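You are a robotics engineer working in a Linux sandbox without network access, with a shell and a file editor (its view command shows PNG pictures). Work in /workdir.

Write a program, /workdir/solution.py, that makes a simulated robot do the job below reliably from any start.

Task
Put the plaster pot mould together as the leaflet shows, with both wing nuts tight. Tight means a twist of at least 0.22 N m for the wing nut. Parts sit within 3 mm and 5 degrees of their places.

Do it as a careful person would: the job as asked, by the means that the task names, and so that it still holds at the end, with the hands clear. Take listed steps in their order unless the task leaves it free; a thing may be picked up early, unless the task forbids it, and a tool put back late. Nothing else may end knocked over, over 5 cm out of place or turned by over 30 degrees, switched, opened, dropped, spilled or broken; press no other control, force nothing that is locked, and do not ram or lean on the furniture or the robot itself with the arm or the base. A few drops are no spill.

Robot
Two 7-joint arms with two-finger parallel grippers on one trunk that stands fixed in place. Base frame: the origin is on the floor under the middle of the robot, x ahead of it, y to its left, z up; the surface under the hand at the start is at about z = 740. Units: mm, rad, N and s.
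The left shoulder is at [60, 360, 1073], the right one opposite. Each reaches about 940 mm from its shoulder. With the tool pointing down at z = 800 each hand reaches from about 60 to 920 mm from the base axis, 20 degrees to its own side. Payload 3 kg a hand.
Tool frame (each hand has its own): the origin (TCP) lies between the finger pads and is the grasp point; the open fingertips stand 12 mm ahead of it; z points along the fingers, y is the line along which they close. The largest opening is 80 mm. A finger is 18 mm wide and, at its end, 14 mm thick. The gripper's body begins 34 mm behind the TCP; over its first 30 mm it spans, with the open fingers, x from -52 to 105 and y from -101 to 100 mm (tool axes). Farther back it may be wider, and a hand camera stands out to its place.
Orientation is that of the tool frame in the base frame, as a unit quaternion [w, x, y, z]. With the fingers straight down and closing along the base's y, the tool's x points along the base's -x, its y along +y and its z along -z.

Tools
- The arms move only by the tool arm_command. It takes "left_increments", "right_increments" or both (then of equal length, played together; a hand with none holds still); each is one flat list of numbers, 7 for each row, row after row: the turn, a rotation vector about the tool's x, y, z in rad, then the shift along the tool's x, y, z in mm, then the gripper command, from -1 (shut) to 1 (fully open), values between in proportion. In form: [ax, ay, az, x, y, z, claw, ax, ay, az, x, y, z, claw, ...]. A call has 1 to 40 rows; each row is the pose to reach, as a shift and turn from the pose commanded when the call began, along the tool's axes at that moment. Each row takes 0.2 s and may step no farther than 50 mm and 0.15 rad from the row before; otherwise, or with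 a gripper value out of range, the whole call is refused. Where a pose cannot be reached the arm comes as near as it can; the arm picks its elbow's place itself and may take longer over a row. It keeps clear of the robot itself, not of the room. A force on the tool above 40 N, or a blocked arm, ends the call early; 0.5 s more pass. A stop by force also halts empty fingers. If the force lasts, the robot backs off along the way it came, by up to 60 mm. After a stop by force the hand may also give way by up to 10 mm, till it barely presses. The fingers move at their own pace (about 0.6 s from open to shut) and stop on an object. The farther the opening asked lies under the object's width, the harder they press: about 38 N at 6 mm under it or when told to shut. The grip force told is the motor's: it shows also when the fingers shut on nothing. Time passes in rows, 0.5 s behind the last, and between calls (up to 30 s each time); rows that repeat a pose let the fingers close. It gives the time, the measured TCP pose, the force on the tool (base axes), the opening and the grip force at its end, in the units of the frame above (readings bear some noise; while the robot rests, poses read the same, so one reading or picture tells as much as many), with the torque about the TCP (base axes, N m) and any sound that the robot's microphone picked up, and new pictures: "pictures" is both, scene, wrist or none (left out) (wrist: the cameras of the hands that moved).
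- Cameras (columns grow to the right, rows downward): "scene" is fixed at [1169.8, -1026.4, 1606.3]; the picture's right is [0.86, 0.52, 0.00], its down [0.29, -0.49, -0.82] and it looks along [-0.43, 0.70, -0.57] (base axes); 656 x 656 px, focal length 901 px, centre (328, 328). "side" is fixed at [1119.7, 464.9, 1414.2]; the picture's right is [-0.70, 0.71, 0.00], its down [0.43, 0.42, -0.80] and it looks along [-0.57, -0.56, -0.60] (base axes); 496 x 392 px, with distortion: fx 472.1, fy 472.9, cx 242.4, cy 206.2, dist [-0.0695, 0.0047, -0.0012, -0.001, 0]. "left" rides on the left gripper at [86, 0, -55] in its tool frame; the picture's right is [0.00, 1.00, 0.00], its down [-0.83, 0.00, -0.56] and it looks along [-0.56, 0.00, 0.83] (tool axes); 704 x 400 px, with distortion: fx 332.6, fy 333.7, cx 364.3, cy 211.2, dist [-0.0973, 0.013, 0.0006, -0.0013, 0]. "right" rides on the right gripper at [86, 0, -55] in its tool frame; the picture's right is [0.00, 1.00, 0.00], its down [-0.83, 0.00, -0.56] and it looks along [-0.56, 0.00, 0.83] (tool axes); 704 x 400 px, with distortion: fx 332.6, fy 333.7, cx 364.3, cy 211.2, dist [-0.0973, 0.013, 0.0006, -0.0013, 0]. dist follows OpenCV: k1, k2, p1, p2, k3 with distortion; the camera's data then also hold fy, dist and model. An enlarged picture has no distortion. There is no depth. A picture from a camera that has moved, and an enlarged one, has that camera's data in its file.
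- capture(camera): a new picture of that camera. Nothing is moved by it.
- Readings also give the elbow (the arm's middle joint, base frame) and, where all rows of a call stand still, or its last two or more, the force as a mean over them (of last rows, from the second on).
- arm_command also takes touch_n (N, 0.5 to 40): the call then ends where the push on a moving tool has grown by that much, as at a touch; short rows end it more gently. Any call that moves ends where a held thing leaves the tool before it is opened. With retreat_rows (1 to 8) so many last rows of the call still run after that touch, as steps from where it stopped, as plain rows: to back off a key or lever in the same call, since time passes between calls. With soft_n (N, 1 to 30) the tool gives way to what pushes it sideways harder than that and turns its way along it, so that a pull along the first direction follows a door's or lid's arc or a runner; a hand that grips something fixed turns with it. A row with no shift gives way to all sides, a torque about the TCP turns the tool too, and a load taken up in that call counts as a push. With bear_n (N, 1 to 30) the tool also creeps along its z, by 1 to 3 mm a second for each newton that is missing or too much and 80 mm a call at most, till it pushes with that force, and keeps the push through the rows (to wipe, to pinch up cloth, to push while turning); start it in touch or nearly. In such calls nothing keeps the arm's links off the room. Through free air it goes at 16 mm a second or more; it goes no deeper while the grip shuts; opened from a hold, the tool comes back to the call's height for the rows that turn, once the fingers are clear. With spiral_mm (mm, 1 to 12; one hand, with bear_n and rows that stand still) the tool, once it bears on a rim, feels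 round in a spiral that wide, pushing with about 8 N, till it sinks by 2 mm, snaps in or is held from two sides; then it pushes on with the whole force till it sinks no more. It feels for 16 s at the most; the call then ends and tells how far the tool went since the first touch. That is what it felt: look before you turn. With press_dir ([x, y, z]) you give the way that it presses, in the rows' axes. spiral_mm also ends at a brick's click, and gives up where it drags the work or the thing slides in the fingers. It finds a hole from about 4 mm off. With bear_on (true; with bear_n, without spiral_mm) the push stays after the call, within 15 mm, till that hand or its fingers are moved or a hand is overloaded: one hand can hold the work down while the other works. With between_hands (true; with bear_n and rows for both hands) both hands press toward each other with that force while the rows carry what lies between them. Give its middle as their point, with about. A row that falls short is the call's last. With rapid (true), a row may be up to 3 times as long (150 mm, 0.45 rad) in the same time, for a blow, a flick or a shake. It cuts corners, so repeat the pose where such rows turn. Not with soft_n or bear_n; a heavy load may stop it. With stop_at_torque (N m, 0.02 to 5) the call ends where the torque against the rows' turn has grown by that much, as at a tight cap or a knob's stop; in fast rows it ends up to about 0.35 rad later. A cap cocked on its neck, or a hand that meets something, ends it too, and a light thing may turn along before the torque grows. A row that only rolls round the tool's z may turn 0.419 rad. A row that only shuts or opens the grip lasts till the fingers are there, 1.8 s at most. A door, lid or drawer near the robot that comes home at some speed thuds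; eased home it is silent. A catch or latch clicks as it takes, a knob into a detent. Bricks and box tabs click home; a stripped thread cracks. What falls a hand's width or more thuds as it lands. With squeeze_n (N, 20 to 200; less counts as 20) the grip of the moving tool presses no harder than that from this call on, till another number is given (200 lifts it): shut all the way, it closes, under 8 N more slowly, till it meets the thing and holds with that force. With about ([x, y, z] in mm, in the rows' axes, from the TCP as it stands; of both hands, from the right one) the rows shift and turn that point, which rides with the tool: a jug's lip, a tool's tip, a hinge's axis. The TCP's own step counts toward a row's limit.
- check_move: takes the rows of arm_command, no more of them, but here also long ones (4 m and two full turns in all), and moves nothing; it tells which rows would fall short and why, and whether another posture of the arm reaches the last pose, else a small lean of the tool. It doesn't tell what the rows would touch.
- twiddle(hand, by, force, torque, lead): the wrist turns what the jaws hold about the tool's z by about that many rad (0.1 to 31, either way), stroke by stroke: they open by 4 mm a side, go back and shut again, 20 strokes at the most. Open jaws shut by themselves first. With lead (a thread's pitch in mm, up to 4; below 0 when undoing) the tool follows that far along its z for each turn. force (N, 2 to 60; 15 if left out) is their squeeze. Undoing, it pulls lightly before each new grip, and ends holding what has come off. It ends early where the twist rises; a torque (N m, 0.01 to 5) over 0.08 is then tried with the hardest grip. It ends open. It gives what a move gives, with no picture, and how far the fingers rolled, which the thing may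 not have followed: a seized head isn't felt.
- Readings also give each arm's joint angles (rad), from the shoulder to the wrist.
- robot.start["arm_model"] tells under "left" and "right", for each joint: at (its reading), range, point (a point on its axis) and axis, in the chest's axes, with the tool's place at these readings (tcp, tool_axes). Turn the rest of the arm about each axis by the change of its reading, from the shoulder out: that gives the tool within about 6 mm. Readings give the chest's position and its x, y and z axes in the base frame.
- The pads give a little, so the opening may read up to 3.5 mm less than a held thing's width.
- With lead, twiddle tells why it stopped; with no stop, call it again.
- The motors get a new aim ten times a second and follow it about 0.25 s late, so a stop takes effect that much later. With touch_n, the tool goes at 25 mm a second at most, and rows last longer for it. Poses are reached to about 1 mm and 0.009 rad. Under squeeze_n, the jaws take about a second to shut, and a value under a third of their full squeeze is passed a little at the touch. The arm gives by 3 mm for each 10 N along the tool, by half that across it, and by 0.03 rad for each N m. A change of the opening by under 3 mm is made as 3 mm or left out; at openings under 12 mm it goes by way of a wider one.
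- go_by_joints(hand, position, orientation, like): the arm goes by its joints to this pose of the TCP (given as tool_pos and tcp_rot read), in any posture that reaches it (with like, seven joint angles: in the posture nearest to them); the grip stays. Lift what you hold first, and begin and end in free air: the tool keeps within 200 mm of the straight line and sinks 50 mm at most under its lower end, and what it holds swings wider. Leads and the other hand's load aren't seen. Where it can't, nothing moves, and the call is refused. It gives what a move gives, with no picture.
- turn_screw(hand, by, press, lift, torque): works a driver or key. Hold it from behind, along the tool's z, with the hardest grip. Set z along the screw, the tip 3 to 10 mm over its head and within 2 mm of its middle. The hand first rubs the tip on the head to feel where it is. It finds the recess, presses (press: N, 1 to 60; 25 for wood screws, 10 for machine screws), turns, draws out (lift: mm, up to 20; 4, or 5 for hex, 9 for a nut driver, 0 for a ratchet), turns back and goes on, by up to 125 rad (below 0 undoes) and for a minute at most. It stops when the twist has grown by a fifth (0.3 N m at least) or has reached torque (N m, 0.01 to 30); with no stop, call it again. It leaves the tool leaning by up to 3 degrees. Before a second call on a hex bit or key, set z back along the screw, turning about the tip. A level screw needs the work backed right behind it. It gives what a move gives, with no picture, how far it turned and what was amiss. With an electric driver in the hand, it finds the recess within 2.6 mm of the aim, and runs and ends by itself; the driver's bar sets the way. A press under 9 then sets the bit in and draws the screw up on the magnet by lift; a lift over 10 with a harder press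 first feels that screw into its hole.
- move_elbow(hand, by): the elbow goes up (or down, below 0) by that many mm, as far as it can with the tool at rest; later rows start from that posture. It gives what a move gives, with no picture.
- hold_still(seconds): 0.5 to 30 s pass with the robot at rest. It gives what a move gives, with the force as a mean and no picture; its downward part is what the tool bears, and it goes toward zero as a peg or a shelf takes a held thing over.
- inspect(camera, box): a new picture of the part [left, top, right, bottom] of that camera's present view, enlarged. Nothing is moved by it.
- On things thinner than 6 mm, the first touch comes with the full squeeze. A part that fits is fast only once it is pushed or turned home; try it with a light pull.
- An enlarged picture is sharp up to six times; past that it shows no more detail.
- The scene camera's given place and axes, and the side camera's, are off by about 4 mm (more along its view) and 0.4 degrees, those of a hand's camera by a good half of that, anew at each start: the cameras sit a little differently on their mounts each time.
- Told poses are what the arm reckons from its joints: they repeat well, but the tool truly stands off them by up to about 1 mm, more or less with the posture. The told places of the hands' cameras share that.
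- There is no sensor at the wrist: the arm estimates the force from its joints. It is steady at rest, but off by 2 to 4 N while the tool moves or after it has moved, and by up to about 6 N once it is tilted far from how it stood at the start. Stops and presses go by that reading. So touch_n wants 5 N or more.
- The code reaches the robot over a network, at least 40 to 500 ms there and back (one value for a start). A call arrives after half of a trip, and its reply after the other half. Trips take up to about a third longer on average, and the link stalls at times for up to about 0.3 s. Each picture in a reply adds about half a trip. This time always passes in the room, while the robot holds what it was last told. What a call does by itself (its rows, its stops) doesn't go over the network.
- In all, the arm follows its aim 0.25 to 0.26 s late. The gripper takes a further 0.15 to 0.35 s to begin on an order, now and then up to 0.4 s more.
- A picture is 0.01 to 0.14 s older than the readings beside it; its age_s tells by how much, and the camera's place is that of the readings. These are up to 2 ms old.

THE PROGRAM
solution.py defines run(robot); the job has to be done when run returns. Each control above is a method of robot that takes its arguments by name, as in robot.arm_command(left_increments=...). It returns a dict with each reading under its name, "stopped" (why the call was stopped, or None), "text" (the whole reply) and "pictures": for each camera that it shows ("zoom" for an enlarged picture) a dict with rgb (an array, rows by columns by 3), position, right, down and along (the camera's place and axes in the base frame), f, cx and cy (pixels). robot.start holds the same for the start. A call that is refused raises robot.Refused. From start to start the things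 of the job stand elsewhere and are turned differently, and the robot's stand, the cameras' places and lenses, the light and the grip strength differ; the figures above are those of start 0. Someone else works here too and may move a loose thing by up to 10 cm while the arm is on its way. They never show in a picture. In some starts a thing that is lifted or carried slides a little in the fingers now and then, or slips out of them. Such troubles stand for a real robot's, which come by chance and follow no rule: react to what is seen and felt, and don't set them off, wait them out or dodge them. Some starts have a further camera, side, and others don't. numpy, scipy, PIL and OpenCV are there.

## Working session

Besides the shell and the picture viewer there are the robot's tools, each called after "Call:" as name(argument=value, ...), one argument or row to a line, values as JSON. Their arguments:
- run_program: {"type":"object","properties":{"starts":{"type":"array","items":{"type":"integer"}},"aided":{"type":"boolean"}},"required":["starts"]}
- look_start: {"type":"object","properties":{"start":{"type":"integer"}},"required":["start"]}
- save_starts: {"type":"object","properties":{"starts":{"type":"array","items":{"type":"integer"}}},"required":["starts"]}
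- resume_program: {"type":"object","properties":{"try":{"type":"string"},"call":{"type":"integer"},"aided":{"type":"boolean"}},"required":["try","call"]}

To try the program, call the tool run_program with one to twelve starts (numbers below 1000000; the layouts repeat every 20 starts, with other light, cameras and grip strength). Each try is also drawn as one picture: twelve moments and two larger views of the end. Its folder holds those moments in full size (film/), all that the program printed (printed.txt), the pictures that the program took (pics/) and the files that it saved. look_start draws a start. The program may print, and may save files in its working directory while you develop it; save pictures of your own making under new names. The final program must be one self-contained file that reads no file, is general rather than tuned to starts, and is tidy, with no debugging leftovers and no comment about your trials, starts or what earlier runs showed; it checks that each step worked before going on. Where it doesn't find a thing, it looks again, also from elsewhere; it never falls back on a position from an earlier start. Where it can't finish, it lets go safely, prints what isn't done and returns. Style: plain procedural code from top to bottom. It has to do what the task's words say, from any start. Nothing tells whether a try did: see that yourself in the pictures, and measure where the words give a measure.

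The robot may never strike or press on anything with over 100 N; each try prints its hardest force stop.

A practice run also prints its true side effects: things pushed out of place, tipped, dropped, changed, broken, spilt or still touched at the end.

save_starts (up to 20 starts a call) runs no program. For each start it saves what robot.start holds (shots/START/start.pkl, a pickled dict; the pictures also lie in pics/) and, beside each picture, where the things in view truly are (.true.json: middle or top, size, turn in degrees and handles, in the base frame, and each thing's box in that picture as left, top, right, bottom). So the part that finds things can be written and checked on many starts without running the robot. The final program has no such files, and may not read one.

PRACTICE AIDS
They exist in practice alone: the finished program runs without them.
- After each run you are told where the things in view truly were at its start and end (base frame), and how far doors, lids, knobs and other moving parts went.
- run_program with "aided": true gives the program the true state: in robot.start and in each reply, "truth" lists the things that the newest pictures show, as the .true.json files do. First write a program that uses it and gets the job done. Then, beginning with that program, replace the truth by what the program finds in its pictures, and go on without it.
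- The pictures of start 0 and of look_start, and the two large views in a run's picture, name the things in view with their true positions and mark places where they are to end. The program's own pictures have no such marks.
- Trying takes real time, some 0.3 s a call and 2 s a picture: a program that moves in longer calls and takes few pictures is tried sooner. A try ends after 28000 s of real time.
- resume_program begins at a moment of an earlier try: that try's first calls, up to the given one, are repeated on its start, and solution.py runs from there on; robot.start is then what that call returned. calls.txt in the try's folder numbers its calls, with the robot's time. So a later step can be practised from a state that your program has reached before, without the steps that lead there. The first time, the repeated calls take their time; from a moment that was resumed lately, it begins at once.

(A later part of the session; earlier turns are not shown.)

```bash
cd /workdir && cat src/37_search.py src/40_plan.py
```

```text
# ---------------------------------------------------------------- searching the pictures

# Each kind's colour against the table's, as logarithms of red/green, blue/green and green, and how much it varies.
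PLASTER, BOARD = ((0.19, -0.19, 0.45), (0.08, 0.08, 0.25)), ((0.32, -0.41, 0.22), (0.06, 0.07, 0.22))
TINTS = {"table": ((0, 0, 0), (0.09, 0.09, 0.6)), "floor": ((0.3, -0.3, -1.1), (0.2, 0.2, 0.4)),
         "leaflet": ((0.2, -0.2, 0.2), (0.08, 0.08, 0.5)),
         "block board": BOARD, "rail board": BOARD, "base": ((0.42, -0.4, -0.2), (0.06, 0.08, 0.2)),
         "plate": ((-0.33, -0.48, 0.1), (0.14, 0.12, 0.4)), "foot": PLASTER, "side": PLASTER,
         "pin": ((0.35, -0.8, 0.05), (0.15, 0.18, 0.6)), "nut": ((0.14, -0.14, -0.2), (0.12, 0.13, 0.5))}
CONTRARY = {"leaflet": {"table": 2, "floor": 2}, "block board": {"base": 1}, "rail board": {"base": 1, "plate": 1}}

# The turns from upright in which each kind can come to rest, the likeliest first.
QUARTER = np.pi / 2
RESTS = {"foot": [0 * X, X * QUARTER, Y * QUARTER], "pin": [0 * X, Y * QUARTER, Y * np.pi],
         "side": [0 * X, X * QUARTER, -X * QUARTER, Y * QUARTER, -Y * QUARTER],
         "nut": [0 * X, X * 1.69, X * 2.11, Y * 0.87, X * np.pi]}

# Further turns in which a nut is found: lying with one wing tip down, or leaning on an edge.
SLUMPS = {"nut": [rotation_of(turn(X * 1.69) @ turn(Z * k * 0.24)) for k in BOTH]
                 + [turn(Z * heading)[:3, 0] * 0.55 for heading in (0, 0.8, -0.8)]}


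def table_tint(views):
    """The table's colour as one camera sees it."""
    tints = np.vstack([view["tint"][::8, ::8].reshape(-1, 3) for view in views])
    blueness = tints[:, 1] - tints[:, 0]
    return np.median(tints[blueness > np.percentile(blueness, 35)], axis=0)


def resemblance(view, kind):
    """For each pixel how like a kind's its colour is, from 0 to 1."""
    mean, spread = np.array(TINTS[kind], np.float32)
    alike = np.exp(-0.5 * np.square((view["tint"] - cell["tint"][view["hand"]] - mean) / spread).sum(2))
    return np.maximum(alike, (view["smooth"].min(2) > 235) & (TINTS[kind] is PLASTER))


def covered(view, things, border=0):
    """The pixels at which these things are to be seen."""
    mask = np.zeros(view["size"][::-1], np.uint8)
    for thing in things:
        for solid in MODELS[thing["kind"]]["pieces"]:
            corners = pixels_of(view, carry(thing["pose"], solid)).clip(-3e4, 3e4).astype(np.int32)
            cv2.fillConvexPoly(mask, cv2.convexHull(corners), 1)
    return cv2.dilate(mask, np.ones((2 * border + 1,) * 2, np.uint8)) > 0


def traits_of(view, kind, blur, known):
    """For each pixel: the direction of the edges near it as a doubled angle, how well its colour suits the kind, and 1."""
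    across, down = (cv2.Sobel(view["smooth"], cv2.CV_32F, *order, scale=1 / 8) for order in ((1, 0), (0, 1)))
    xx, yy, xy = (across ** 2).sum(2), (down ** 2).sum(2), (across * down).sum(2)
    colour = resemblance(view, kind)
    if kind == "nut":
        colour *= 2 * cv2.GaussianBlur((xx + yy) / (xx + yy + 100), (0, 0), 2)
    for other, weight in CONTRARY.get(kind, {}).items():
        colour -= weight * resemblance(view, other)
    traits = np.dstack([(xx - yy) / (xx + yy + 50), 2 * xy / (xx + yy + 50), colour.clip(-2, 1)]).astype(np.float32)
    traits[covered(view, known, 2)] = 0, 0, -2 * (kind == "leaflet")
    sigma = blur * view["f"] / (view["camera"][2, 3] - TABLE)
    traits = cv2.GaussianBlur(traits, (0, 0), sigma) * [0.6 * sigma + 0.5, 0.6 * sigma + 0.5, 1]
    return np.dstack([traits, np.ones(colour.shape)]).astype(np.float32)


def sample(view, image, points):
    """The image's values where rows of points show, zero where they don't, and their pixels."""
    lens = np.column_stack([np.eye(3, 2) * view["f"], [*view["middle"], 1]])
    pixels = cv2.perspectiveTransform(np.ascontiguousarray(points, np.float32), lens @ inverse(view["camera"])[:3])
    return cv2.remap(image, pixels, None, cv2.INTER_NEAREST), pixels


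def template_of(kind, rest):
    """Points on a resting thing: on the edges it shows from above, just ahead along them, in its colour, not in its colour."""
    pose = standing(kind, rest, [600, 0, TABLE], 0)
    above = {"camera": shift([600, 0, 3000]) @ DOWN, "f": 2260, "middle": np.full(2, 500), "size": np.full(2, 1000), "blinds": []}
    points, _, normals, lengths = edges_in_view(MODELS[kind], pose, above, most=2000)
    chosen = np.searchsorted(np.cumsum(lengths), (np.arange(64) + 0.5) * lengths.sum() / 64)
    groups = [points[chosen], points[chosen] + np.column_stack([normals[chosen, ::-1], np.zeros(64)])]
    heights = np.full(MAP_SIZE, TABLE)
    cells, tops = tops_of({"kind": kind, "pose": pose})
    heights[cells] = np.maximum(tops, TABLE)
    apart = cv2.distanceTransform((heights == TABLE).astype(np.uint8), cv2.DIST_L2, 3)
    raised = (heights > TABLE + BOARD_TOP + 1) & ("board" in kind)
    for region in ((apart == 0) & ~raised, raised | ((apart > 7) & (apart < 9))):
        spots = np.column_stack([np.argwhere(region) + MAP_CORNER, heights[region]])
        groups.append(spots[np.random.default_rng(0).choice(len(spots), 32)])
    return carry(inverse(pose), np.vstack(groups))


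def agreement(poses, template, views, traits):
    """How well the views bear out each pose of a template."""
    points = spread_over(poses, template)
    flat = np.ptp(points[0, :, 2]) < 29
    sums = np.zeros((len(poses), 128, 2), np.float32)
    for view, image in zip(views, traits):
        near = np.flatnonzero(sample(view, image, points[:, :64:8])[0][..., 3].any(1))
        if len(near):
            values, pixels = sample(view, image, points[near])
            x, y = (pixels[:, 64:128, k] - pixels[:, :64, k] for k in range(2))
            along = (values[:, :64, 0] * (y * y - x * x) - values[:, :64, 1] * 2 * x * y) / (x * x + y * y + 1e-6)
            values[:, 64:128, 2], values[:, 64:128, 3] = along.clip(-0.2, 1), values[:, :64, 3]
            sums[near] += values[:, 64:, 2:]
    return sum(weight * part[..., 0].mean(1) / (part[..., 1].mean(1) + 0.4)
               for weight, part in zip((1, 0.7, -0.7 * flat), np.split(sums, (64, 96), axis=1)))


def likely_spots(kind, views, traits, ground, around, within, step):
    """The spots on the table, a step apart, at which the colours speak most for a thing of the kind."""
    radius = MODELS[kind]["radius"]
    spots = np.stack(np.meshgrid(*(np.arange(-far, far, step) + middle for middle, far in zip(around, within))), -1)
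    levels = ground[cells_under(spots)]
    points = np.dstack([spots, levels + min(MODELS[kind]["centre"][2], 15)]).astype(np.float32)
    sums = sum(sample(view, image, points)[0] for view, image in zip(views, traits))
    free = (levels < TABLE + 120) & (cell["clutter"][cells_under(spots)] == TABLE)
    suits, edged = (ndimage.gaussian_filter(free * image / (sums[..., 3] + 0.3), 0.33 * radius / step)
                    for image in (sums[..., 2].clip(0), np.hypot(sums[..., 0], sums[..., 1])))
    if kind in PLACES:
        suits *= (0.1 + edged) * suits / (ndimage.maximum_filter(suits, int(2 * radius / step)) + 1e-6)
    return spots.reshape(-1, 2)[np.argsort(-suits, axis=None)[:900]]


def search(kind, views, known, around=(660, 0), within=(380, 620), tries=8):
    """Poses in which the views show a thing of a kind, apart from the known things; the most credible first."""
    model, loose = MODELS[kind], kind in PLACES
    step = 2.2 + model["radius"] / 22
    ground = heights_of([thing for thing in known if thing["kind"] not in PLACES or "place" in thing])
    hiding = [thing for thing in known if not loose or thing["kind"] in (*PLACES, "leaflet")]
    if kind == "leaflet":
        views = [dict(view, smooth=np.dstack([60 * resemblance(view, "table")] * 3)) for view in views]
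    traits = [traits_of(view, kind, 0.45 * step, hiding) for view in views]
    spots = likely_spots(kind, views, traits, ground, around, within, step)
    under = model["skin"][::len(model["skin"]) // 80]
    count = int(2.5 * model["radius"] / step) * 2
    poses, scores, templates = [], [], []
    for rank, rest in enumerate(RESTS.get(kind, [0 * X]) + SLUMPS.get(kind, [])):
        template, doubt = template_of(kind, rest), 0.04 * rank if rank < 5 else 0.08
        for yaw in np.arange(count) * 2 * np.pi / count:
            batch = np.tile(standing(kind, rest, np.zeros(3), yaw), (len(spots), 1, 1))
            batch[:, :2, 3] += spots
            points = spread_over(batch, under)
            beneath = ground[cells_under(0.8 * points + 0.2 * points.mean(1, keepdims=True))]
            batch[:, 2, 3] += (beneath - points[..., 2]).max(1).clip(TABLE) if loose else TABLE
            poses.append(batch)
            scores.append(agreement(batch, template, views, traits) - doubt)
            templates += [(template, doubt)] * len(spots)
    poses, scores, found = np.vstack(poses), np.concatenate(scores), []
    middles = spread_over(poses, model["centre"][None])[:, 0]
    if kind == "leaflet":
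        turned_away = (poses[:, :2, 1] * (middles[:, :2] - around)).sum(1) < 0
        scores[turned_away] = -1
    for _ in range(tries):
        best = scores.argmax()
        thing = {"kind": kind, "pose": poses[best]}
        showing = [view for view in views if inside(view, pixels_of(view, outline_of(thing))).any()]
        template, doubt = templates[best]
        pose, quality = fit(model, poses[best], showing, step, neighbours_of(thing, known), LOOSE if loose else STANDING)
        if not loose:
            slid = np.array([pose @ shift([x, y, 0]) for x in range(-80, 81, 8) for y in range(-80, 81, 8)])
            pose, quality = fit(model, slid[agreement(slid, template, views, traits).argmax()], showing, 8,
                                neighbours_of(thing, known), STANDING)
        found.append((quality + agreement(pose[None], template, views, traits)[0] - doubt, pose))
        near = np.linalg.norm(middles - middles[best], axis=1) < 0.5 * model["radius"] + 5
        twins = np.array(spins_of(poses[best], SPINS[kind]))[:, :3, :3]
        scores[near] -= 0.04
        scores[np.flatnonzero(near)[np.einsum("nij,kij->nk", poses[near, :3, :3], twins).max(1) > 2.5]] = -1
    return sorted(found, key=lambda result: -result[0])


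def map_clutter(views):
    """Marks where the views show neither the table nor a known thing as a heap to keep clear of."""
    spots = np.moveaxis(np.mgrid[:MAP_SIZE[0]:2, :MAP_SIZE[1]:2], 0, 2) + MAP_CORNER
    points = np.dstack([spots, np.full(spots.shape[:2], TABLE)]).astype(np.float32)
    warmth = np.full(spots.shape[:2], np.nan)
    for view in views:
        tint = view["tint"] - cell["tint"][view["hand"]]
        values = sample(view, np.float32(tint[..., 0] - tint[..., 1]) * ~covered(view, cell["things"], 6), points)[0]
        warmth = np.fmin(warmth, np.where(values == 0, np.nan, values))
    labels, count = ndimage.label(ndimage.binary_opening(warmth > 0.25, np.ones((11, 11))))
    heaps = np.isin(labels, 1 + np.flatnonzero(ndimage.mean(np.nan_to_num(warmth), labels, np.arange(count) + 1) > 0.42))
    depth = ndimage.distance_transform_edt(np.kron(ndimage.binary_fill_holes(heaps), np.ones((2, 2))))
    cell["clutter"] = (TABLE + np.minimum(12 + depth, 60) * (depth > 0)).astype(np.float32)


# ---------------------------------------------------------------- planning grips

FINGER_TIP, WING_SPAN = 12.3, 42.6

# Where the fingers may hold each kind: the point between them, the line along which they close, the width there,
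# how far the fingertips may reach past the point, and what speaks against the place.
HOLDS = {
    "foot": [((x, 0, 13), Y, 58, (4, 8), (x / 45) ** 2) for x in range(-45, 46, 15)]
            + [((k * 28, y, 11), Z, 22, (4, 8), 0.5) for k in BOTH for y in (-14, 0, 14)],
    "pin": [((0, 0, 21), Y, 12, (-1, 0, 3, 6), 0)],
    "side": [((0, 14.5, 34), Y, 29, (4, 8), 0)]
            + [((k * CAVITY_X, 21.75, 36), Y, 14.5, (4,), 1.5) for k in BOTH]
            + [((k * 49, 14.5, z), Y, 29, (4, 8), 2.0) for k in BOTH for z in (20, 32)]
            + [((k * 30, y, 23), Z, 46, (4, 8), 0.5) for k in BOTH for y in (12, 21)],
    "plate": [((x, 0, 6), Y, 58, (1, 3.8), (x / 25) ** 2) for x in range(-30, 31, 15)],
    "nut": [((0, 0, 5.5), Y, 19, (3.2,), 0), ((0, 0, 12.5), X, WING_SPAN, (1.5, 3.5, 5.5), 0.5),
            ((0, 0, 7.5), Z, 15, (-2, 1, 4), 3.0)],
}

# The turns from upright in which a part may be stood on the table between two grips,
# and the leans from which it rocks back upright when it is let go.
STANDS = {"foot": [0 * X, Y * QUARTER], "pin": [0 * X, Y * QUARTER], "side": [0 * X, Y * QUARTER, -Y * QUARTER],
          "plate": [0 * X], "nut": [0 * X, X * 1.69]}
ROCKS = {"nut": [X * 0.3, Y * 0.3, X * 0.55, Y * 0.55]}
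GOAL, START = -1, -2


def gap_between(model, points):
    near = points[((points > model["low"] - 3) & (points < model["high"] + 3)).all(1)]
    return distance_to(model, near).min(initial=3.0)


def grips_on(kind):
    """All tool poses, in a part's own frame, that hold it with the pads alone; with their widths and costs."""
    if kind not in cell["grips"]:
        model, grips = MODELS[kind], []
        for point, closing, width, bites, cost in HOLDS[kind]:
            for angle in np.arange(48) * np.pi / 24:
                along = turn(closing * angle)[:3, :3] @ (X if closing[2] else -Z)
                for way, bite in ((way, bite) for way in BOTH for bite in bites):
                    tool = shift(point - (FINGER_TIP - bite) * along)
                    tool[:3, :3] = np.column_stack([np.cross(way * closing, along), way * closing, along])
                    fingers = np.vstack([finger_points(tool[None], width + gap)[0] for gap in (1, 9)])
                    if gap_between(model, fingers) > 0 and gap_between(model, carry(tool, HAND["skin"])) > 2.9:
                        grips.append((tool, width, cost + 0.2 * (max(bites) - bite)))
        cell["grips"][kind] = [np.array(column) for column in zip(*grips)]
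    return cell["grips"][kind]


def spins_of(pose, count):
    return [pose @ turn(Z * 2 * np.pi * k / count) for k in range(count)]


def likenesses(kind, pose):
    """The poses in which a part can't be told from one in this pose."""
    if kind == "pin":
        level = np.arctan2(pose[2, 1], pose[2, 0])
        return spins_of(pose @ turn(Z * level), 24 if lean_of(pose) < 0.5 else 2)
    return spins_of(pose, 1 if kind == "side" else 2)


def standing(kind, turned, place, yaw):
    """The pose of a part that is turned from upright and stands with its middle over a place."""
    pose = turn(Z * yaw) @ turn(turned) @ shift(-MODELS[kind]["centre"])
    return shift(place - Z * carry(pose, MODELS[kind]["corners"])[:, 2].min()) @ pose


def levelled(kind, pose):
    """The nearest pose with the same middle in which a part could rest on level ground."""
    rests = [turn(rest) for rest in RESTS.get(kind, [0 * X])]
    turns = [turn_onto(like[:3, :3] @ rest[2, :3], Z) for like in likenesses(kind, pose) for rest in rests]
    return turn_about(carry(pose, MODELS[kind]["centre"]), min(turns, key=np.linalg.norm)) @ pose


def free_places(thing, maps):
    """Level places on the table or a board with room for a part and the hand round it, well spread out."""
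    kernel = np.ones((2 * int(MODELS[thing["kind"]]["radius"]) + 25,) * 2, np.uint8)
    highest, lowest = cv2.dilate(maps[0], kernel), cv2.erode(maps[0], kernel)
    room = ndimage.distance_transform_edt(maps[0] < TABLE + BOARD_TOP + 5)
    spots = np.mgrid[450:801:10, -420:421:10].reshape(2, -1).T
    cells = cells_under(spots)
    level = (highest[cells] - lowest[cells] < 1.5) & (highest[cells] < TABLE + BOARD_TOP + 3)
    worth = room[cells].clip(0, 110) - 0.25 * np.linalg.norm(spots - (middle_of(thing)[:2] + [600, 0]) / 2, axis=1)
    places = []
    for spot in np.column_stack([spots, maps[0][cells]])[level][np.argsort(-worth[level])]:
        if len(places) < 8 and all(np.linalg.norm(spot - place) > 90 for place in places):
            places.append(spot)
    return places


def stations_of(thing, goals, maps):
    """The poses in which a part may be taken up, let go on its way, and left for good.

    Each comes with what speaks against it, and with START, GOAL or the number of the pose that the part settles in.
    """
    kind = thing["kind"]
    stations = [(start, 12 * angle_between(pose, start), START)
                for pose in likenesses(kind, thing["pose"]) for start in (pose, levelled(kind, pose))]
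    for place in free_places(thing, maps):
        for yaw in np.arange(12) * np.pi / 6:
            upright = len(stations)
            for k, turned in enumerate(STANDS[kind] + ROCKS.get(kind, [])):
                stations.append((standing(kind, turned, place, yaw), 3.5 + 0.7 * k, upright + k * (k < len(STANDS[kind]))))
    return [np.array(column) for column in zip(*stations, *((goal, 0, GOAL) for goal in goals))]


def cheapest_way(costs, settled):
    """Up to three moves, each as hand, station, next station and grip, that take a part to a goal at least cost."""
    onward, stages, way = np.full(len(settled), np.inf), [], []
    for _ in range(3):
        leaving = costs + np.select([settled == START, settled == GOAL], [np.inf, 0], onward[settled])[:, None]
        taking = costs + leaving.min(1, keepdims=True)
        onward = taking.min((0, 2))
        stages.append((taking, leaving))
    station = np.where(settled == START, onward, np.inf).argmin()
    while station != GOAL and np.isfinite(onward[station]):
        taking, leaving = stages.pop()
        side, grip = np.unravel_index(taking[:, station].argmin(), taking[:, station].shape)
        way.append((side, station, leaving[side, :, grip].argmin(), grip))
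        station = settled[way[-1][2]]
    return way


def sight_blocked(hand, tools, point, maps):
    """For each tool pose whether something stands between the hand's camera and a point."""
    rays = np.linspace((tools @ cell["mount"][hand])[:, :3, 3], point, 50, axis=1)[:, :40]
    return gaps_under(rays, maps, (4,))[0] < 0


def plan_move(thing, goals):
    """The best move that takes a part to one of its goals, or on toward them; None if there is none."""
    maps = height_maps(without=thing)
    grips, widths, grip_costs = grips_on(thing["kind"])
    poses, drawbacks, settled = stations_of(thing, goals, maps)
    tools = poses[:, None] @ grips
    costs = np.array([effort_of(hand, tools.reshape(-1, 4, 4)).reshape(len(poses), -1) + 0.4 * (hand != cell["busy"])
                      for hand in HANDS]) + drawbacks[:, None] + grip_costs / 2
    if thing["kind"] == "nut":
        costs[:, -len(goals):, (grips[:, 2, 2] > -0.999) | (widths > 20)] = np.inf
    checked = set()
    while way := cheapest_way(costs, settled):
        unchecked = {(move[0], station) for move in way for station in move[1:3]} - checked
        checked |= unchecked
        for side, station in unchecked:
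            some = np.flatnonzero(np.isfinite(costs[side, station]))
            costs[side, station, some] += crowding_of(HANDS[side], tools[station, some], widths[some], maps)
            if thing["kind"] == "pin":
                costs[side, station, some] += 2 * sight_blocked(HANDS[side], tools[station, some], poses[station, :3, 3] + 15 * Z, maps)
        if not unchecked:
            side, start, end, grip = way[0]
            if not within_reach(HANDS[side], tools[[start], grip]):
                costs[side, start, grip] = np.inf
            elif not within_reach(HANDS[side], tools[[start, end], grip]):
                costs[side, end, grip] = np.inf
            else:
                return {"hand": HANDS[side], "start": poses[start], "end": poses[end], "grip": grips[grip],
                        "width": widths[grip], "final": len(way) == 1}
    return None


def plan_drag(thing):
    """The hand, tool pose, width and shift with which to drag a part into the open; None if there are none.

    A small part is pinched anyhow; a large one, for which the width is 0, goes under the tips of the shut fingers.
    """
    maps, skin = height_maps(without=thing), carry(thing["pose"], MODELS[thing["kind"]]["skin"])
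    ground, small = skin[:, 2].min(), MODELS[thing["kind"]]["radius"] < 30
    room = ndimage.distance_transform_edt(maps[0] < ground + 4).clip(0, 70)
    ways = np.array([turn(Z * heading)[:3, 0] * length for heading in np.arange(16) * np.pi / 8 for length in (35, 70)])
    swept = skin + ways[:, None, None] * np.array([0.3, 0.6, 1])[:, None, None]
    worth = (room[cells_under(swept)].mean(2) - 50 * (gaps_under(swept, maps, (0,))[0] < -4)).sum(1)
    way = ways[(worth - 0.5 * np.linalg.norm((middle_of(thing) + ways)[:, :2] - [600, 0], axis=1)).argmax()]
    tools, widths, drawbacks = [], [], []
    for yaw, pitch, offset in box(np.arange(24) * np.pi / 12, (-0.45, -0.2, 0, 0.25, 0.5, 0.8), range(-18, 19, 6)):
        local = carry(turn(-Z * yaw), skin - middle_of(thing))
        if (np.abs(local[:, 0] - offset) < 5).any():
            tool = turn(Z * yaw) @ shift(X * offset) @ DOWN @ turn(Y * pitch) @ shift(-Z * 8)
            height = (ground + 1.5 if small else skin[:, 2].max()) - carry(tool, FINGER["corners"])[:, 2].min()
            tools.append(shift([*middle_of(thing)[:2], height]) @ tool)
            widths.append(2 * np.abs(local[:, 1]).max() * small)
            drawbacks.append(abs(offset) / 3)
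    tools, widths = np.array(tools), np.array(widths)
    costs = np.array([effort_of(hand, tools) + drawbacks + crowding_of(hand, tools, widths, maps)
                      + crowding_of(hand, shift(way + 2 * Z) @ tools, widths, maps) for hand in HANDS])
    for side, best in zip(*np.unravel_index(np.argsort(costs, axis=None)[:8], costs.shape)):
        if np.isfinite(costs[side, best]) and within_reach(HANDS[side], [tools[best]]):
            return HANDS[side], tools[best], widths[best], way
    return None
```

```bash
cd /workdir && cat src/50_moves.py src/58_handling.py; cat exp_r2.py exp_common.py
```

```text
# ---------------------------------------------------------------- moving and looking

PARKED = {hand: shift([470, HANDED[hand] * 500, 1090]) @ DOWN for hand in HANDS}
SEEN = 0.3
LOOSE, STANDING = (5, 5, 3, 0.15, 0.15, 0.15), (8, 8, 0.7, 0.003, 0.003, 0.1)


def make_way(hand):
    """Parks the other hand, if that is the one at work."""
    if cell["busy"] not in (hand, None):
        travel(cell["busy"], PARKED[cell["busy"]], 80)
        cell["busy"] = None


def raise_elbow(hand):
    """Brings the elbow back up if the arm has let it swing out."""
    drop = postures_for(hand, tool_pose(hand)[None])["elbow"][0, 2] - cell["readings"][hand + "_elbow"][2]
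    if drop > 20:
        note("elbow", hand=hand, drop=drop, q=np.array(cell["readings"][hand + "_joint angles"]))
        call("move_elbow", hand=hand, by=float(drop))
        cell["aim"][hand] = tool_pose(hand)
        note("raised", hand=hand, q=np.array(cell["readings"][hand + "_joint angles"]), s=cell["readings"]["stopped"])


def travel(hand, goal, opening=None):
    """Takes a hand and its load to a pose, over everything on the table; the fingers open only once they are clear."""
    make_way(hand)
    cell["busy"] = hand
    raise_elbow(hand)
    before = cell["opening"][hand]
    opening = before if opening is None else opening
    load = carry(cell["grasp"], MODELS[cell["load"]["kind"]]["skin"]) if cell["load"] else None
    rise, onward = route(hand, aim_of(hand), goal, max(opening, opening_of(hand)), load, height_maps(cell["load"]))
    stopped = play(hand, rise + onward, [before] * len(rise) + [opening] * len(onward))
    if stopped:
        cell["headroom"] = min(cell["headroom"] + 12, 40)
    if stopped or np.linalg.norm(tool_pose(hand)[:3, 3] - goal[:3, 3]) > 8:
        note("travel", hand=hand, goal=goal[:3, 3], stopped=stopped, q=np.array(cell["readings"][hand + "_joint angles"]))
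        raise Setback(f"the {hand} hand didn't get where it was sent")
    raise_elbow(hand)


def viewpoints(point, distance, without=None, pitches=(-0.1, 0.2, 0.5)):
    """The hand best placed to look at a point, and two poses from which its camera sees it from different sides."""
    maps, all_maps = height_maps(without), height_maps()
    turns = np.array([turn(Z * yaw) @ DOWN @ turn(Y * pitch) for yaw in np.arange(12) * np.pi / 6 for pitch in pitches])
    pairs = []
    for hand in HANDS:
        cameras = turns @ cell["mount"][hand]
        sights = cameras[:, :3, 2]
        tools = turns.copy()
        tools[:, :3, 3] = point - cameras[:, :3, 3] - sights * distance
        lifts = lifts_for(hand, tools, 80, None, all_maps)
        tools[:, 2, 3] += lifts
        rays = point - sights[:, None] * np.linspace(30, distance, 60)[:, None]
        costs = effort_of(hand, tools) + lifts / 8 + 6 * (gaps_under(rays, maps, (4,))[0] < 0) + (hand != cell["busy"])
        apart = np.arccos(np.clip(sights @ sights.T, -1, 1))
        rolls = rolls_for(hand, tools)
        both = costs[:, None] + costs + 12 * (0.75 - apart).clip(0) + 0.5 * np.abs(rolls[:, None] - rolls)
        first, second = np.unravel_index(both.argmin(), both.shape)
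        pairs.append((both.min(), hand, [tools[first], tools[second]]))
    cost, hand, tools = min(pairs, key=lambda pair: pair[0])
    return hand, tools if np.isfinite(cost) else []


def middle_of(thing):
    return carry(thing["pose"], MODELS[thing["kind"]]["centre"])


def outline_of(thing):
    return carry(thing["pose"], MODELS[thing["kind"]]["corners"])


def neighbours_of(thing, things=None):
    """The models and poses of the things that may hide parts of this one."""
    return [(MODELS[other["kind"]], shift(-3 * Z * ("board" in other["kind"])) @ other["pose"])
            for other in (cell["things"] if things is None else things)
            if other is not thing and np.linalg.norm(middle_of(other) - middle_of(thing))
            < MODELS[other["kind"]]["radius"] + MODELS[thing["kind"]]["radius"] + 50]


def views_of(thing):
    """Two close views of a thing from different sides."""
    hand, tools = viewpoints(middle_of(thing), 150 + 1.3 * MODELS[thing["kind"]]["radius"], thing)
    views = []
    for tool in tools:
        travel(hand, tool, 80)
        views.append(take_view(hand, outline_of(thing), margin=14))
    return [view for view in views if view]


def put_at(thing, pose):
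    """Notes a thing's pose; if it belongs to the mould, the rest of the mould goes with it."""
    thing["pose"] = pose
    if "place" in thing:
        for member in cell["things"]:
            if "place" in member:
                member["pose"] = pose @ inverse(thing["place"]) @ member["place"]


def refit(thing, views, reach, spread, guesses=()):
    """Fits a thing to the views, from where it is thought to be and from the guesses. Tells whether they show it."""
    views = [view for view in views if view]
    fits = [fit(MODELS[thing["kind"]], pose, views, reach, neighbours_of(thing), spread)
            for pose in (thing["pose"], *guesses)]
    pose, quality = max(fits, key=lambda result: result[1] + 0.03 * (result is fits[0]))
    before = thing["pose"]
    if quality > SEEN:
        put_at(thing, pose)
    note("refit", thing, views, q=quality, by=pose[:3, 3] - before[:3, 3], all=np.array([f[1] for f in fits]))
    return quality > SEEN


def refit_mould(views, reach=3.5, moves=()):
    """Fits the base and what sits on it to the views, also as if it had made these moves. Tells whether they show it."""
    base, views = cell["base"], [view for view in views if view]
    members = [thing for thing in cell["things"] if "place" in thing and thing["kind"] not in ("pin", "nut")]
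    stage = tuple(thing["place"].tobytes() for thing in members)
    if stage not in cell["moulds"]:
        cell["moulds"][stage] = joined([(MODELS[thing["kind"]], thing["place"]) for thing in members])
    others = neighbours_of(base, [thing for thing in cell["things"] if not any(thing is member for member in members)])
    level = shift([*base["pose"][:2, 3], TABLE]) @ turn(Z * yaw_of(base["pose"]))
    fits = [fit(cell["moulds"][stage], move @ level, views, reach, others, (1.5, 1.5, 0.7, 0.003, 0.003, 0.012))
            for move in (np.eye(4), *moves)]
    pose, quality = max(fits, key=lambda result: result[1] + 0.03 * (result is fits[0]))
    note("mould", dict(base, pose=pose, model=cell["moulds"][stage], others=others), views, q=quality, by=pose[:3, 3] - base["pose"][:3, 3])
    if quality > SEEN:
        put_at(base, pose)
    return quality > SEEN


# ---------------------------------------------------------------- taking and placing

# How each kind comes to its place: two offsets from it at which the hand looks, and one from which it feels its way.
APPROACHES = {"foot": [(0, 0, 100), (0, 0, 14), (0, 0, 10)], "pin": [(0, 0, 85), (0, 0, 18), (0, 0, 14)],
              "side": [(0, 4, 75), (0, 4, 14), (0, 0.7, 7)], "plate": [(0, 60, 45), (0, 0, 30), (0, 0, 23)],
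              "nut": [(0, 0, 35), (0, 0, 7), (0, 0, 3.5)]}


def way_out(tool):
    """The direction nearest to straight up in which the fingers slide off what is between them."""
    return unit(Z - tool[:3, 1] * tool[2, 1])


def widest_opening(hand, tool, width, thing):
    """The opening, as generous as the things around allow, with which to come down on a part."""
    maps = height_maps(without=thing)
    slacks = [slack for slack in (10, 7, 4.5) if width + 2 * slack <= 80]
    crowding = [crowding_of(hand, tool[None], np.array([width]), maps, slack)[0] for slack in slacks]
    return width + 2 * slacks[int(np.argmin(crowding)) if np.isfinite(crowding[-1]) else -1]


def draw_off(hand, opening):
    """Opens the fingers so far and draws them off what they held."""
    cell["load"] = None
    set_opening(hand, opening)
    glide(hand, shift(way_out(aim_of(hand)) * 30) @ aim_of(hand), step=8, rest=0)


def let_go(hand):
    draw_off(hand, widest_opening(hand, tool_pose(hand), cell["move"]["width"], cell["load"]))


def take(part, move):
    """Grips a part as the move says and lifts it."""
    hand, width = move["hand"], move["width"]
    part["pose"] = min(likenesses(part["kind"], part["pose"]), key=lambda pose: angle_between(pose, move["start"]))
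    tool = move["start"] @ move["grip"]
    grip, opening = inverse(part["pose"]) @ tool, widest_opening(hand, tool, width, part)
    travel(hand, shift(way_out(tool) * 45) @ tool, opening)
    view = take_view(hand, outline_of(part), margin=8)
    height = part["pose"][2, 3]
    if view and not refit(part, [view], 3, (1, 1, 0.3, 0.005, 0.005, 0.02)):
        raise Setback(f"the {part['kind']} is no longer where it was")
    tool = shift(Z * (height - part["pose"][2, 3])) @ part["pose"] @ grip
    settle_at(hand, shift(way_out(tool) * 30) @ tool)
    # The tip of a lying nut's wing rests on the ground, so the fingertips have to go right down to that.
    deeper = 3.5 * (width == WING_SPAN)
    short = press_to(hand, shift(-Z * deeper) @ tool, step=4) - deeper
    if short < 2.5:
        set_opening(hand, 0)
    note("gripped", hand=hand, short=short, width=width)
    if short >= 2.5 or not -5 < opening_of(hand) - width < 2 + width / 20:
        draw_off(hand, opening)
        raise Setback(f"the fingers missed the {part['kind']}")
    cell.update(load=part, move=move, grasp=inverse(tool_pose(hand)) @ part["pose"])
    glide(hand, shift(Z * 20) @ aim_of(hand), step=7, rest=0)


def drag_clear(part, hand, tool, width, way):
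    """Drags a part over the table, between the fingers if it has a width, else under their tips."""
    opening = width and widest_opening(hand, tool, width, part)
    travel(hand, shift(Z * 35) @ tool, opening)
    press_to(hand, tool if width else shift(-Z * 20) @ tool, step=4)
    start = aim_of(hand)
    if width:
        play(hand, [start] * 20, np.linspace(opening, 0, 20))
        glide(hand, shift(way + 2 * Z) @ start, step=5, touch_n=12)
    else:
        play(hand, straight(shift(-Z * 2.5) @ start, shift(way - Z * 2.5) @ start, 4) + [shift(way + Z) @ start])
    note("dragged", hand=hand, width=width, way=way, by=(tool_pose(hand) - start)[:3, 3])
    part["pose"] = shift((tool_pose(hand) - start)[:3, 3] * [1, 1, 0]) @ part["pose"]
    draw_off(hand, opening)


def tool_for(pose):
    """Where the tool must be for the held part to have this pose."""
    return pose @ inverse(cell["grasp"])


def measure_load(hand, view):
    """Sees how the part lies in the hand, where it may have turned or slid. Tells whether the view shows it."""
    part, tool = cell["load"], tool_pose(hand)
    guesses = [tool @ shift(Z * slide) @ turn(Y * pivot) @ inverse(cell["move"]["grip"])
               for slide in (0, 5, 10) for pivot in (-0.25, 0, 0.25)]
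    if part["kind"] == "nut":
        guesses += [part["pose"] @ turn(Z * k * 0.45) for k in BOTH]
    shown = refit(part, [view], 4, (2, 2, 2, 0.05, 0.05, 0.05), guesses)
    cell["grasp"] = inverse(tool) @ part["pose"]
    return shown


def set_down(hand, pose):
    """Stands the held part on the table in this pose."""
    travel(hand, tool_for(shift(Z * 25) @ pose))
    if measure_load(hand, take_view(hand, outline_of(cell["load"]), margin=12)):
        settle_at(hand, tool_for(shift(Z * 8) @ pose))
    short = press_to(hand, tool_for(shift(-Z * 3) @ pose), force=6, step=2)
    note("down", cell["load"], hand=hand, short=short)
    let_go(hand)


def bring_over(hand, place, first=False):
    """Brings the held part over its place, high up at first and then close, and sees part and mould in one picture."""
    part = cell["load"]
    offset = APPROACHES[part["kind"]][0 if first else 1]
    (travel if first else settle_at)(hand, tool_for(cell["base"]["pose"] @ place @ shift(offset)))
    around = carry(cell["base"]["pose"] @ place, box((-25, 25), (-25, 25), (-8, 0)))
    view = take_view(hand, np.vstack([outline_of(part), around]), margin=10)
    if not measure_load(hand, view) and first:
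        raise Setback(f"the {part['kind']} isn't to be seen in the fingers")
    if not refit_mould([view], 4 if first else 2) and first:
        raise Setback("the mould is no longer where it was")


def lower_into(hand, place):
    """Lowers the held part into its place till it touches. Gives how far above its place it then is."""
    part, pose = cell["load"], cell["base"]["pose"] @ place
    settle_at(hand, tool_for(pose @ shift(APPROACHES[part["kind"]][2])))
    press_to(hand, tool_for(shift(-Z * 1.5) @ pose), step=2.5)
    note("touch", hand=hand, off=part["pose"][:3, 3] - pose[:3, 3])
    return part["pose"][2, 3] - pose[2, 3]


def seat(hand, place):
    """Puts the held part into its place on the base, feeling for the way in if it catches."""
    part = cell["load"]
    bring_over(hand, place, first=True)
    for attempt in range(3):
        bring_over(hand, place)
        high = lower_into(hand, place)
        if attempt and high > 1.7:
            before = tool_pose(hand)
            play(hand, [aim_of(hand)] * 2, bear_n=8, spiral_mm=3, press_dir=[float(n) for n in -before[2, :3]])
            high -= before[2, 3] - tool_pose(hand)[2, 3]
            note("spiral", hand=hand, high=high)
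        if high < 1.7:
            return
        glide(hand, shift(Z * max(APPROACHES[part["kind"]][1][2] - high, 3)) @ aim_of(hand), step=5)
    raise Setback(f"the {part['kind']} doesn't go into its place")


def misplacement(part, place):
    """How far a part is from a place on the base, as a share of what is still right."""
    there = cell["base"]["pose"] @ place
    apart = np.linalg.norm(middle_of(part) - carry(there, MODELS[part["kind"]]["centre"]))
    turned = lean_of(part["pose"]) if part["kind"] == "pin" else angle_between(part["pose"], there)
    return max(apart / 2.2, turned / 0.07)


def sits_right(part, place):
    """Looks whether a part that was let go sits in its place; if so, it belongs to the mould from now on."""
    views = views_of(part)
    shown = refit(part, views, 3, (2, 2, 2, 0.03, 0.03, 0.03))
    refit_mould(views)
    note("sits", part, off=(inverse(cell["base"]["pose"] @ place) @ part["pose"])[:3, 3], share=misplacement(part, place))
    if shown and misplacement(part, place) < 1:
        part.update(place=place, pose=cell["base"]["pose"] @ place)
    return "place" in part


class Enough(Exception): pass
def xwatch(truth): cell['truth']=truth
_note=note
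def note(what,thing=None,views=(),**kw):
    if not cell.get('quiet'): _note(what,thing,views,**kw)
def xbase(hand):
    view=take_view(hand,np.vstack([outline_of(cell['base']),carry(cell['base']['pose'],[[80,0,135],[-80,0,135]])]))
    refit_mould([view],2.5); refit_mould([view],1.0)
    cell['pins']=[t for t in cell['truth'] if t['name']=='drain pin']
    return cell['base']['pose'].copy(),view,sum(abs(t['centre'][2]-785)<.6 and t['tilt']<3 for t in cell['pins'])
def start_thread(hand, place):
    nut, spins = cell["load"], spins_of(place, 24)
    place = spins[np.abs(room_to_turn(hand, [tool_for(cell["base"]["pose"] @ spin) for spin in spins]) - 4.7).argmin()]
    bring_over(hand, place, first=True); cell['quiet']=True
    while True:
        cell['trial']=k=cell.get('trial',-1)+1
        if time.time()-cell['t0']>LIMIT: raise Enough()
        v='PQR'[k%3]
        for _ in range(2):
            bring_over(hand, place)
            if np.linalg.norm((nut["pose"] - cell["base"]["pose"] @ place)[:2, 3]) < 0.8: break
        if v=='Q': set_opening(hand,15.5)
        there=cell['base']['pose']@place; inhand=cell['grasp'][2,3]
        settle_at(hand, tool_for(there @ shift(Z*3)))
        off0=(inverse(there)@nut['pose'])[:3,3]; g0=opening_of(hand)
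        b0,_,p0=xbase(hand)
        glide(hand,tool_for(there@shift(-Z*.5)),step=5 if v=='R' else .5,rest=2)
        off=(inverse(there)@nut['pose'])[:3,3]; g1=opening_of(hand); F=force_on(hand)
        cell['load']=None; nut['hand']=hand
        b1,_,p1=xbase(hand)
        for o in (15.5,19,24)[v=='Q':]: set_opening(hand,o)
        b2,view,p2=xbase(hand)
        d=carry(inverse(b0)@b1,place[:3,3])-place[:3,3]; e=carry(inverse(b1)@b2,place[:3,3])-place[:3,3]
        stud=carry(b2,place[:3,3]); tn=[t for t in cell['truth'] if t['name']=='wing nut' and np.linalg.norm(np.array(t['centre'][:2])-stud[:2])<4]
        z=tn[0]['centre'][2] if tn else 0
        open('res.txt','a').write('%d %s off %.2f %.2f %.2f gap %.1f in %.1f d %.2f %.2f %.2f z %d pins %d %d %d e %.2f %.2f %.2f off0 %.2f %.2f %.2f gap1 %.1f Fz %.1f\n'%(k,v,*off,g0,inhand,*d,z,p0,p1,p2,*e,*off0,g1,F[2]))
        note_on_stud(nut, cell["base"]["pose"] @ place)
        if not 855<z<862 or p2==0:
            cell['quiet']=False; draw_off(hand,WINGS_FREE)
            if z: nut['pose'][2,3]=z-11
            del nut['place']; return
        found_on_stud(nut,view)
        tools=[shift([*nut['pose'][:2,3],nut['pose'][2,3]+NUT_GRIP])@turn(Z*(yaw_of(nut['pose'])+q))@DOWN for q in (0,np.pi)]
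        tool=min(tools,key=lambda t:angle_between(t,aim_of(hand)))
        glide(hand,tool,step=4); set_opening(hand,20); set_opening(hand,0)
        nut['pose']=shift([*tool_pose(hand)[:2,3],nut['pose'][2,3]])@turn(Z*yaw_of(tool_pose(hand)@DOWN))
        nut['pose']=min(spins_of(nut['pose'],2),key=lambda p:angle_between(p,cell['base']['pose']@place))
        del nut['place']; cell.update(load=nut,grasp=inverse(tool_pose(hand))@nut['pose'])
        cell['move']['grip']=inverse(cell['grasp'])
        glide(hand,shift(Z*7)@aim_of(hand),step=1,rest=0)
LIMIT=3000
def run(robot):
    cell.update(robot=robot, readings=dict(robot.start), opening={hand: 80 for hand in HANDS}, busy="right", load=None,
                things=[], grips={}, moulds={}, tint={}, clutter=np.full(MAP_SIZE, 1015, np.float32), headroom=16,tight=False,t0=time.time())
    cell.update(mount={hand: told_mount(hand) for hand in HANDS}, aim={hand: tool_pose(hand) for hand in HANDS})
    try:
        survey(); locate(cell['base']); draw_base_near()
        persist(advance,things_of('foot')[0])
        nut=min(things_of('nut'),key=lambda n:lean_of(n['pose']))
        while True:
            for p in things_of('pin'):
                if 'place' not in p: persist(advance,p)
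            persist(advance,nut)
            for t in cell['pins']:
                if not(abs(t['centre'][2]-785)<.6 and t['tilt']<3):
                    p=min([p for p in things_of('pin') if 'place' in p],key=lambda p:np.linalg.norm(middle_of(p)-t['centre']))
                    del p['place']; print('pin popped',t['centre'],t['tilt'])
    except (Unfinished,Setback,Enough) as e: print('end',e,cell.get('trial'))
def print(*a,**k):
    open('log.txt','a').write('>>> '+' '.join(map(str,a))+'\n')
    if a and a[0]=='end': _print(*a)
_cp=checkpoint
def checkpoint(step,args):
    if time.time()-cell['t0']>LIMIT: raise Enough()
    _cp(step,args)


import pickle,time
np.set_printoptions(precision=2,suppress=True,linewidth=150)
NAMES={'mould base':'base','plaster foot piece':'foot','drain pin':'pin','plaster side piece':'side','pouring plate':'plate','wing nut':'nut'}
def xinit(robot):
    cell.update(robot=robot,readings=dict(robot.start),opening={h:80 for h in HANDS})
    cell['mount']={h:told_mount(h) for h in HANDS}; cell['truth0']=robot.start.get('truth')
def xtruth(kind):
    out=[]
    for t in cell['truth0']:
        if NAMES.get(t['name'])==kind:
            out.append(shift(t['centre'])@turn(Z*np.radians(t['yaw']))@shift(-MODELS[kind]['centre']))
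    return out
def lookpose(hand,p,dist,R):
    c=R@cell['mount'][hand]; return shift(np.array(p)-c[:3,3]-c[:3,2]*dist)@R
def xsave(name,view,items=()):
    im=view['rgb'].copy()
    for m,T in items:
        for p in edges_in_view(m,T,view,[o for o in items if o[1] is not T],most=1500)[1]: cv2.circle(im,(int(round(p[0]*16)),int(round(p[1]*16))),8,(255,0,0),-1,cv2.LINE_AA,4)
    cv2.imwrite(name+'.png',im[...,::-1])
    pickle.dump({k:v for k,v in view.items() if k!='smooth'},open(name+'.pkl','wb'))
def xlook(hand,kind,T,name,reach=4,others=(),**kw):
    m=MODELS[kind]; v=take_view(hand,carry(T,m['corners']),margin=8)
    T2,q=fit(m,T,[v],reach,others,**kw); xsave(name,v,[(m,T2)]); print(name,'q %.2f'%q,T2[:3,3],'lean %.1f'%np.degrees(lean_of(T2)),'yaw %.1f'%np.degrees(np.arctan2(T2[1,0],T2[0,0]))); return T2
def st(hand,msg=''):
    r=cell['readings']; print(msg,'p',np.array(r[hand+'_tool_pos']),'F',force_on(hand),'Tz',r[hand+'_wrist_torque'][2],'gap',opening_of(hand),'gf',r[hand+'_grip_force'],r['stopped'] or '', {k:v for k,v in r.items() if 'sound' in k or 'heard' in k})
def xthings(truth):
    things=[]; cell['clutter']=np.full(MAP_SIZE,TABLE,np.float32)
    for t in truth:
        k=NAMES.get(t['name']) or {'leaflet':'leaflet'}.get(t['name'])
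        if t['name']=='ware board': k='block board' if t['size'][0]<210 else 'rail board'
        if t['name']=='tea towel':
            i,j=(np.array(t['centre'][:2])-MAP_CORNER).astype(int); cell['clutter'][i-100:i+100,j-80:j+80]=798
        if k:
            R=turn(Z*np.radians(t['yaw']))@turn(X*np.radians(t['tilt'] if t['tilt']>20 else 0))
            things.append({'kind':k,'pose':shift(t['centre'])@R@shift(-MODELS[k]['centre'])})
    cell['things']=things; cell.setdefault('grips',{})
def xdesc(m):
    a,b=m['start']@m['grip'],m['end']@m['grip']; L=lambda T:np.degrees(np.arccos(np.clip(-T[2,2],-1,1)))*np.sign(T[2,0]+1e-9)
    return '%s w%.0f g%s pitch %.0f>%.0f roll %.1f>%.1f %s %s lean %.0f'%(m['hand'][0],m['width'],m['grip'][:3,3].round(),L(a),L(b),*rolls_for(m['hand'],[a,b]),'FINAL' if m['final'] else 'stop',m['end'][:3,3].round(),np.degrees(lean_of(m['end'])))
def note(what,thing=None,views=(),**kw):
    n=cell['n']=cell.get('n',0)+1; s='%d t%.0f %s'%(n,cell['readings'].get('t',0),what)
    if thing:
        T=thing['pose']; s+=' %s %s yaw %.1f lean %.1f'%(thing['kind'],T[:3,3],np.degrees(np.arctan2(T[1,0],T[0,0])),np.degrees(lean_of(T)))
        for k,v in enumerate(views):
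            if v: xsave('n%03d_%d_%s'%(n,k,thing['kind']),v,[(thing.get('model') or MODELS[thing['kind']],T)],thing['others'] if 'others' in thing else neighbours_of(thing))
    h=kw.pop('hand',None)
    if h: r=cell['readings']; s+=' p %s F %s Tz %.2f gap %.1f'%(np.array(r[h+'_tool_pos']),force_on(h),r[h+'_wrist_torque'][2],opening_of(h))
    s=' '.join(' '.join([s,*['%s %s'%(k,np.round(v,2) if isinstance(v,(float,np.floating,np.ndarray)) else v) for k,v in kw.items()]]).split()); open('log.txt','a').write(s+'\n')
def xsave(name,view,items=(),others=()):
    im=view['rgb'].copy()
    for m,T in items:
        for p in edges_in_view(m,T,view,others,most=1500)[1]: cv2.circle(im,(int(round(p[0]*16)),int(round(p[1]*16))),8,(255,0,0),-1,cv2.LINE_AA,4)
    cv2.imwrite(name+'.jpg',im[...,::-1])
    pickle.dump({**{k:v for k,v in view.items() if k not in('smooth','blinds','tint')},'blinds':[b[1] for b in view['blinds']],'pose':items[0][1] if items else None},open(name+'.pkl','wb'))
def xresume(robot):
    pics={h:robot.capture(camera=h) for h in (*HANDS,'scene')}
    robot.start.update(robot.hold_still(seconds=0.5)); robot.start['pictures']={h:pics[h]['pictures'][h] for h in HANDS}
    xinit(robot); seen={}
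    for p in pics.values():
        for t in p.get('truth',[]): seen[(t['name'],tuple(t['centre']))]=t
    xthings(list(seen.values())); cell.update(load=None,busy=None)
def xupdate(th):
    c=[t for t in call('capture',camera='scene')['truth'] if NAMES.get(t['name'])==th['kind']]
    t=min(c,key=lambda t:np.linalg.norm(t['centre']-middle_of(th)))
    th['pose']=shift(t['centre'])@turn(Z*np.radians(t['yaw']))@shift(-MODELS[th['kind']]['centre'])

_call=call
def call(control,**a):
    cell['calls']=cell.get('calls',0)+1
    r=_call(control,**a); R=cell['readings']
    if control=='inspect' and 'base' in cell: xwatch(r.get('truth') or [])
    if control not in('inspect','capture'):
        h=a.get('hand') or ('left' if 'left_increments' in a else 'right' if 'right_increments' in a else cell['busy'] or 'left')
        open('trace.txt','a').write('%d t%.1f %s %s n%d %s p%s q%s F%s T%s gap%.1f %s %s\n'%(cell['calls'],R['t'],control,h,len(a.get(h+'_increments',()))//7,{k:v for k,v in a.items() if 'incr' not in k and k!='hand'} or '',np.array(R[h+'_tool_pos']),np.array(R[h+'_joint angles']),force_on(h),np.array(R[h+'_wrist_torque']),opening_of(h),(r['stopped'] or '')[:150],{k:v for k,v in r.items() if 'sound' in k or 'heard' in k} or ''))
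    return r
_within=within_reach
def within_reach(hand,tools):
    ok=_within(hand,tools); cell['calls']+=1
    if not ok: note('unreachable %s %s'%(hand,tools[-1][:3,3]))
    return ok
_print=print
def print(*a,**k):
    _print(*a,**k)
    if 'robot' in cell: open('log.txt','a').write('>>> '+' '.join(map(str,a))+'\n')
def checkpoint(step,args):
    if cell['load']: return
    r=cell['robot'].hold_still(seconds=0.5) if 0 else None
    st={k:v for k,v in cell.items() if k not in('robot','readings','moulds','grips','clutter','things','base','watch')}
    st['things']=[{k:v for k,v in t.items() if k not in('mapped','cells','tops')} for t in cell['things']]; st['clutter']=cell['clutter'].astype(np.float16)
    st['lens']={h:{k:v for k,v in cell['robot'].start['pictures'][h].items()} for h in HANDS}
    note('checkpoint %s'%step.__name__,calls=cell['calls']); pickle.dump(st,open('state%03d.pkl'%cell['n'],'wb'))

def probe(hand):
    cell['probes']=cell.get('probes',0)+1
    if cell['probes']<3: return
    tz=lambda: cell['readings'][hand+'_wrist_torque'][2]; y0=yaw_of(tool_pose(hand)@DOWN); tr=[(0,tz())]
    for k in range(8):
        t=tool_pose(hand)@turn(Z*.012); play(hand,[t]*4); tr.append((y0-yaw_of(tool_pose(hand)@DOWN),tz()))
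        if tz()-tr[0][1]>.45: break
    note('probe '+' '.join('%.3f:%.2f'%x for x in tr))

def xwatch(truth):
    b=[t for t in truth if t['name']=='mould base']; seen=cell.setdefault('watch',{})
    B=cell['base']['pose']
    for t in truth:
        k=NAMES.get(t['name'])
        if not k: continue
        p=carry(inverse(B),t['centre'])
        if abs(p[0])<110 and abs(p[1])<40:
            key=k+('' if k in('base','foot','plate') else '%+d'%np.sign(p[1 if k=='side' else 0])); v=(*t['centre'],t['tilt'])
            if key not in seen or np.abs(np.subtract(v,seen[key])).max()>(1.5 if k!='nut' else 5):
                seen[key]=v; open('log.txt','a').write('   TRUE t%.0f %s %s rel %s\n'%(cell['readings']['t'],key,v,p.round(1)))
def xload(robot,f):
    st=pickle.load(open(f,'rb')); lens=st.pop('lens'); cell.update(st); cell.update(robot=robot,readings=dict(robot.start),grips={},moulds={},clutter=st['clutter'].astype(np.float32)); cell['base']=things_of('base')[0]
    robot.start['pictures']=lens; cell['readings'].update(robot.hold_still(seconds=.5))
```

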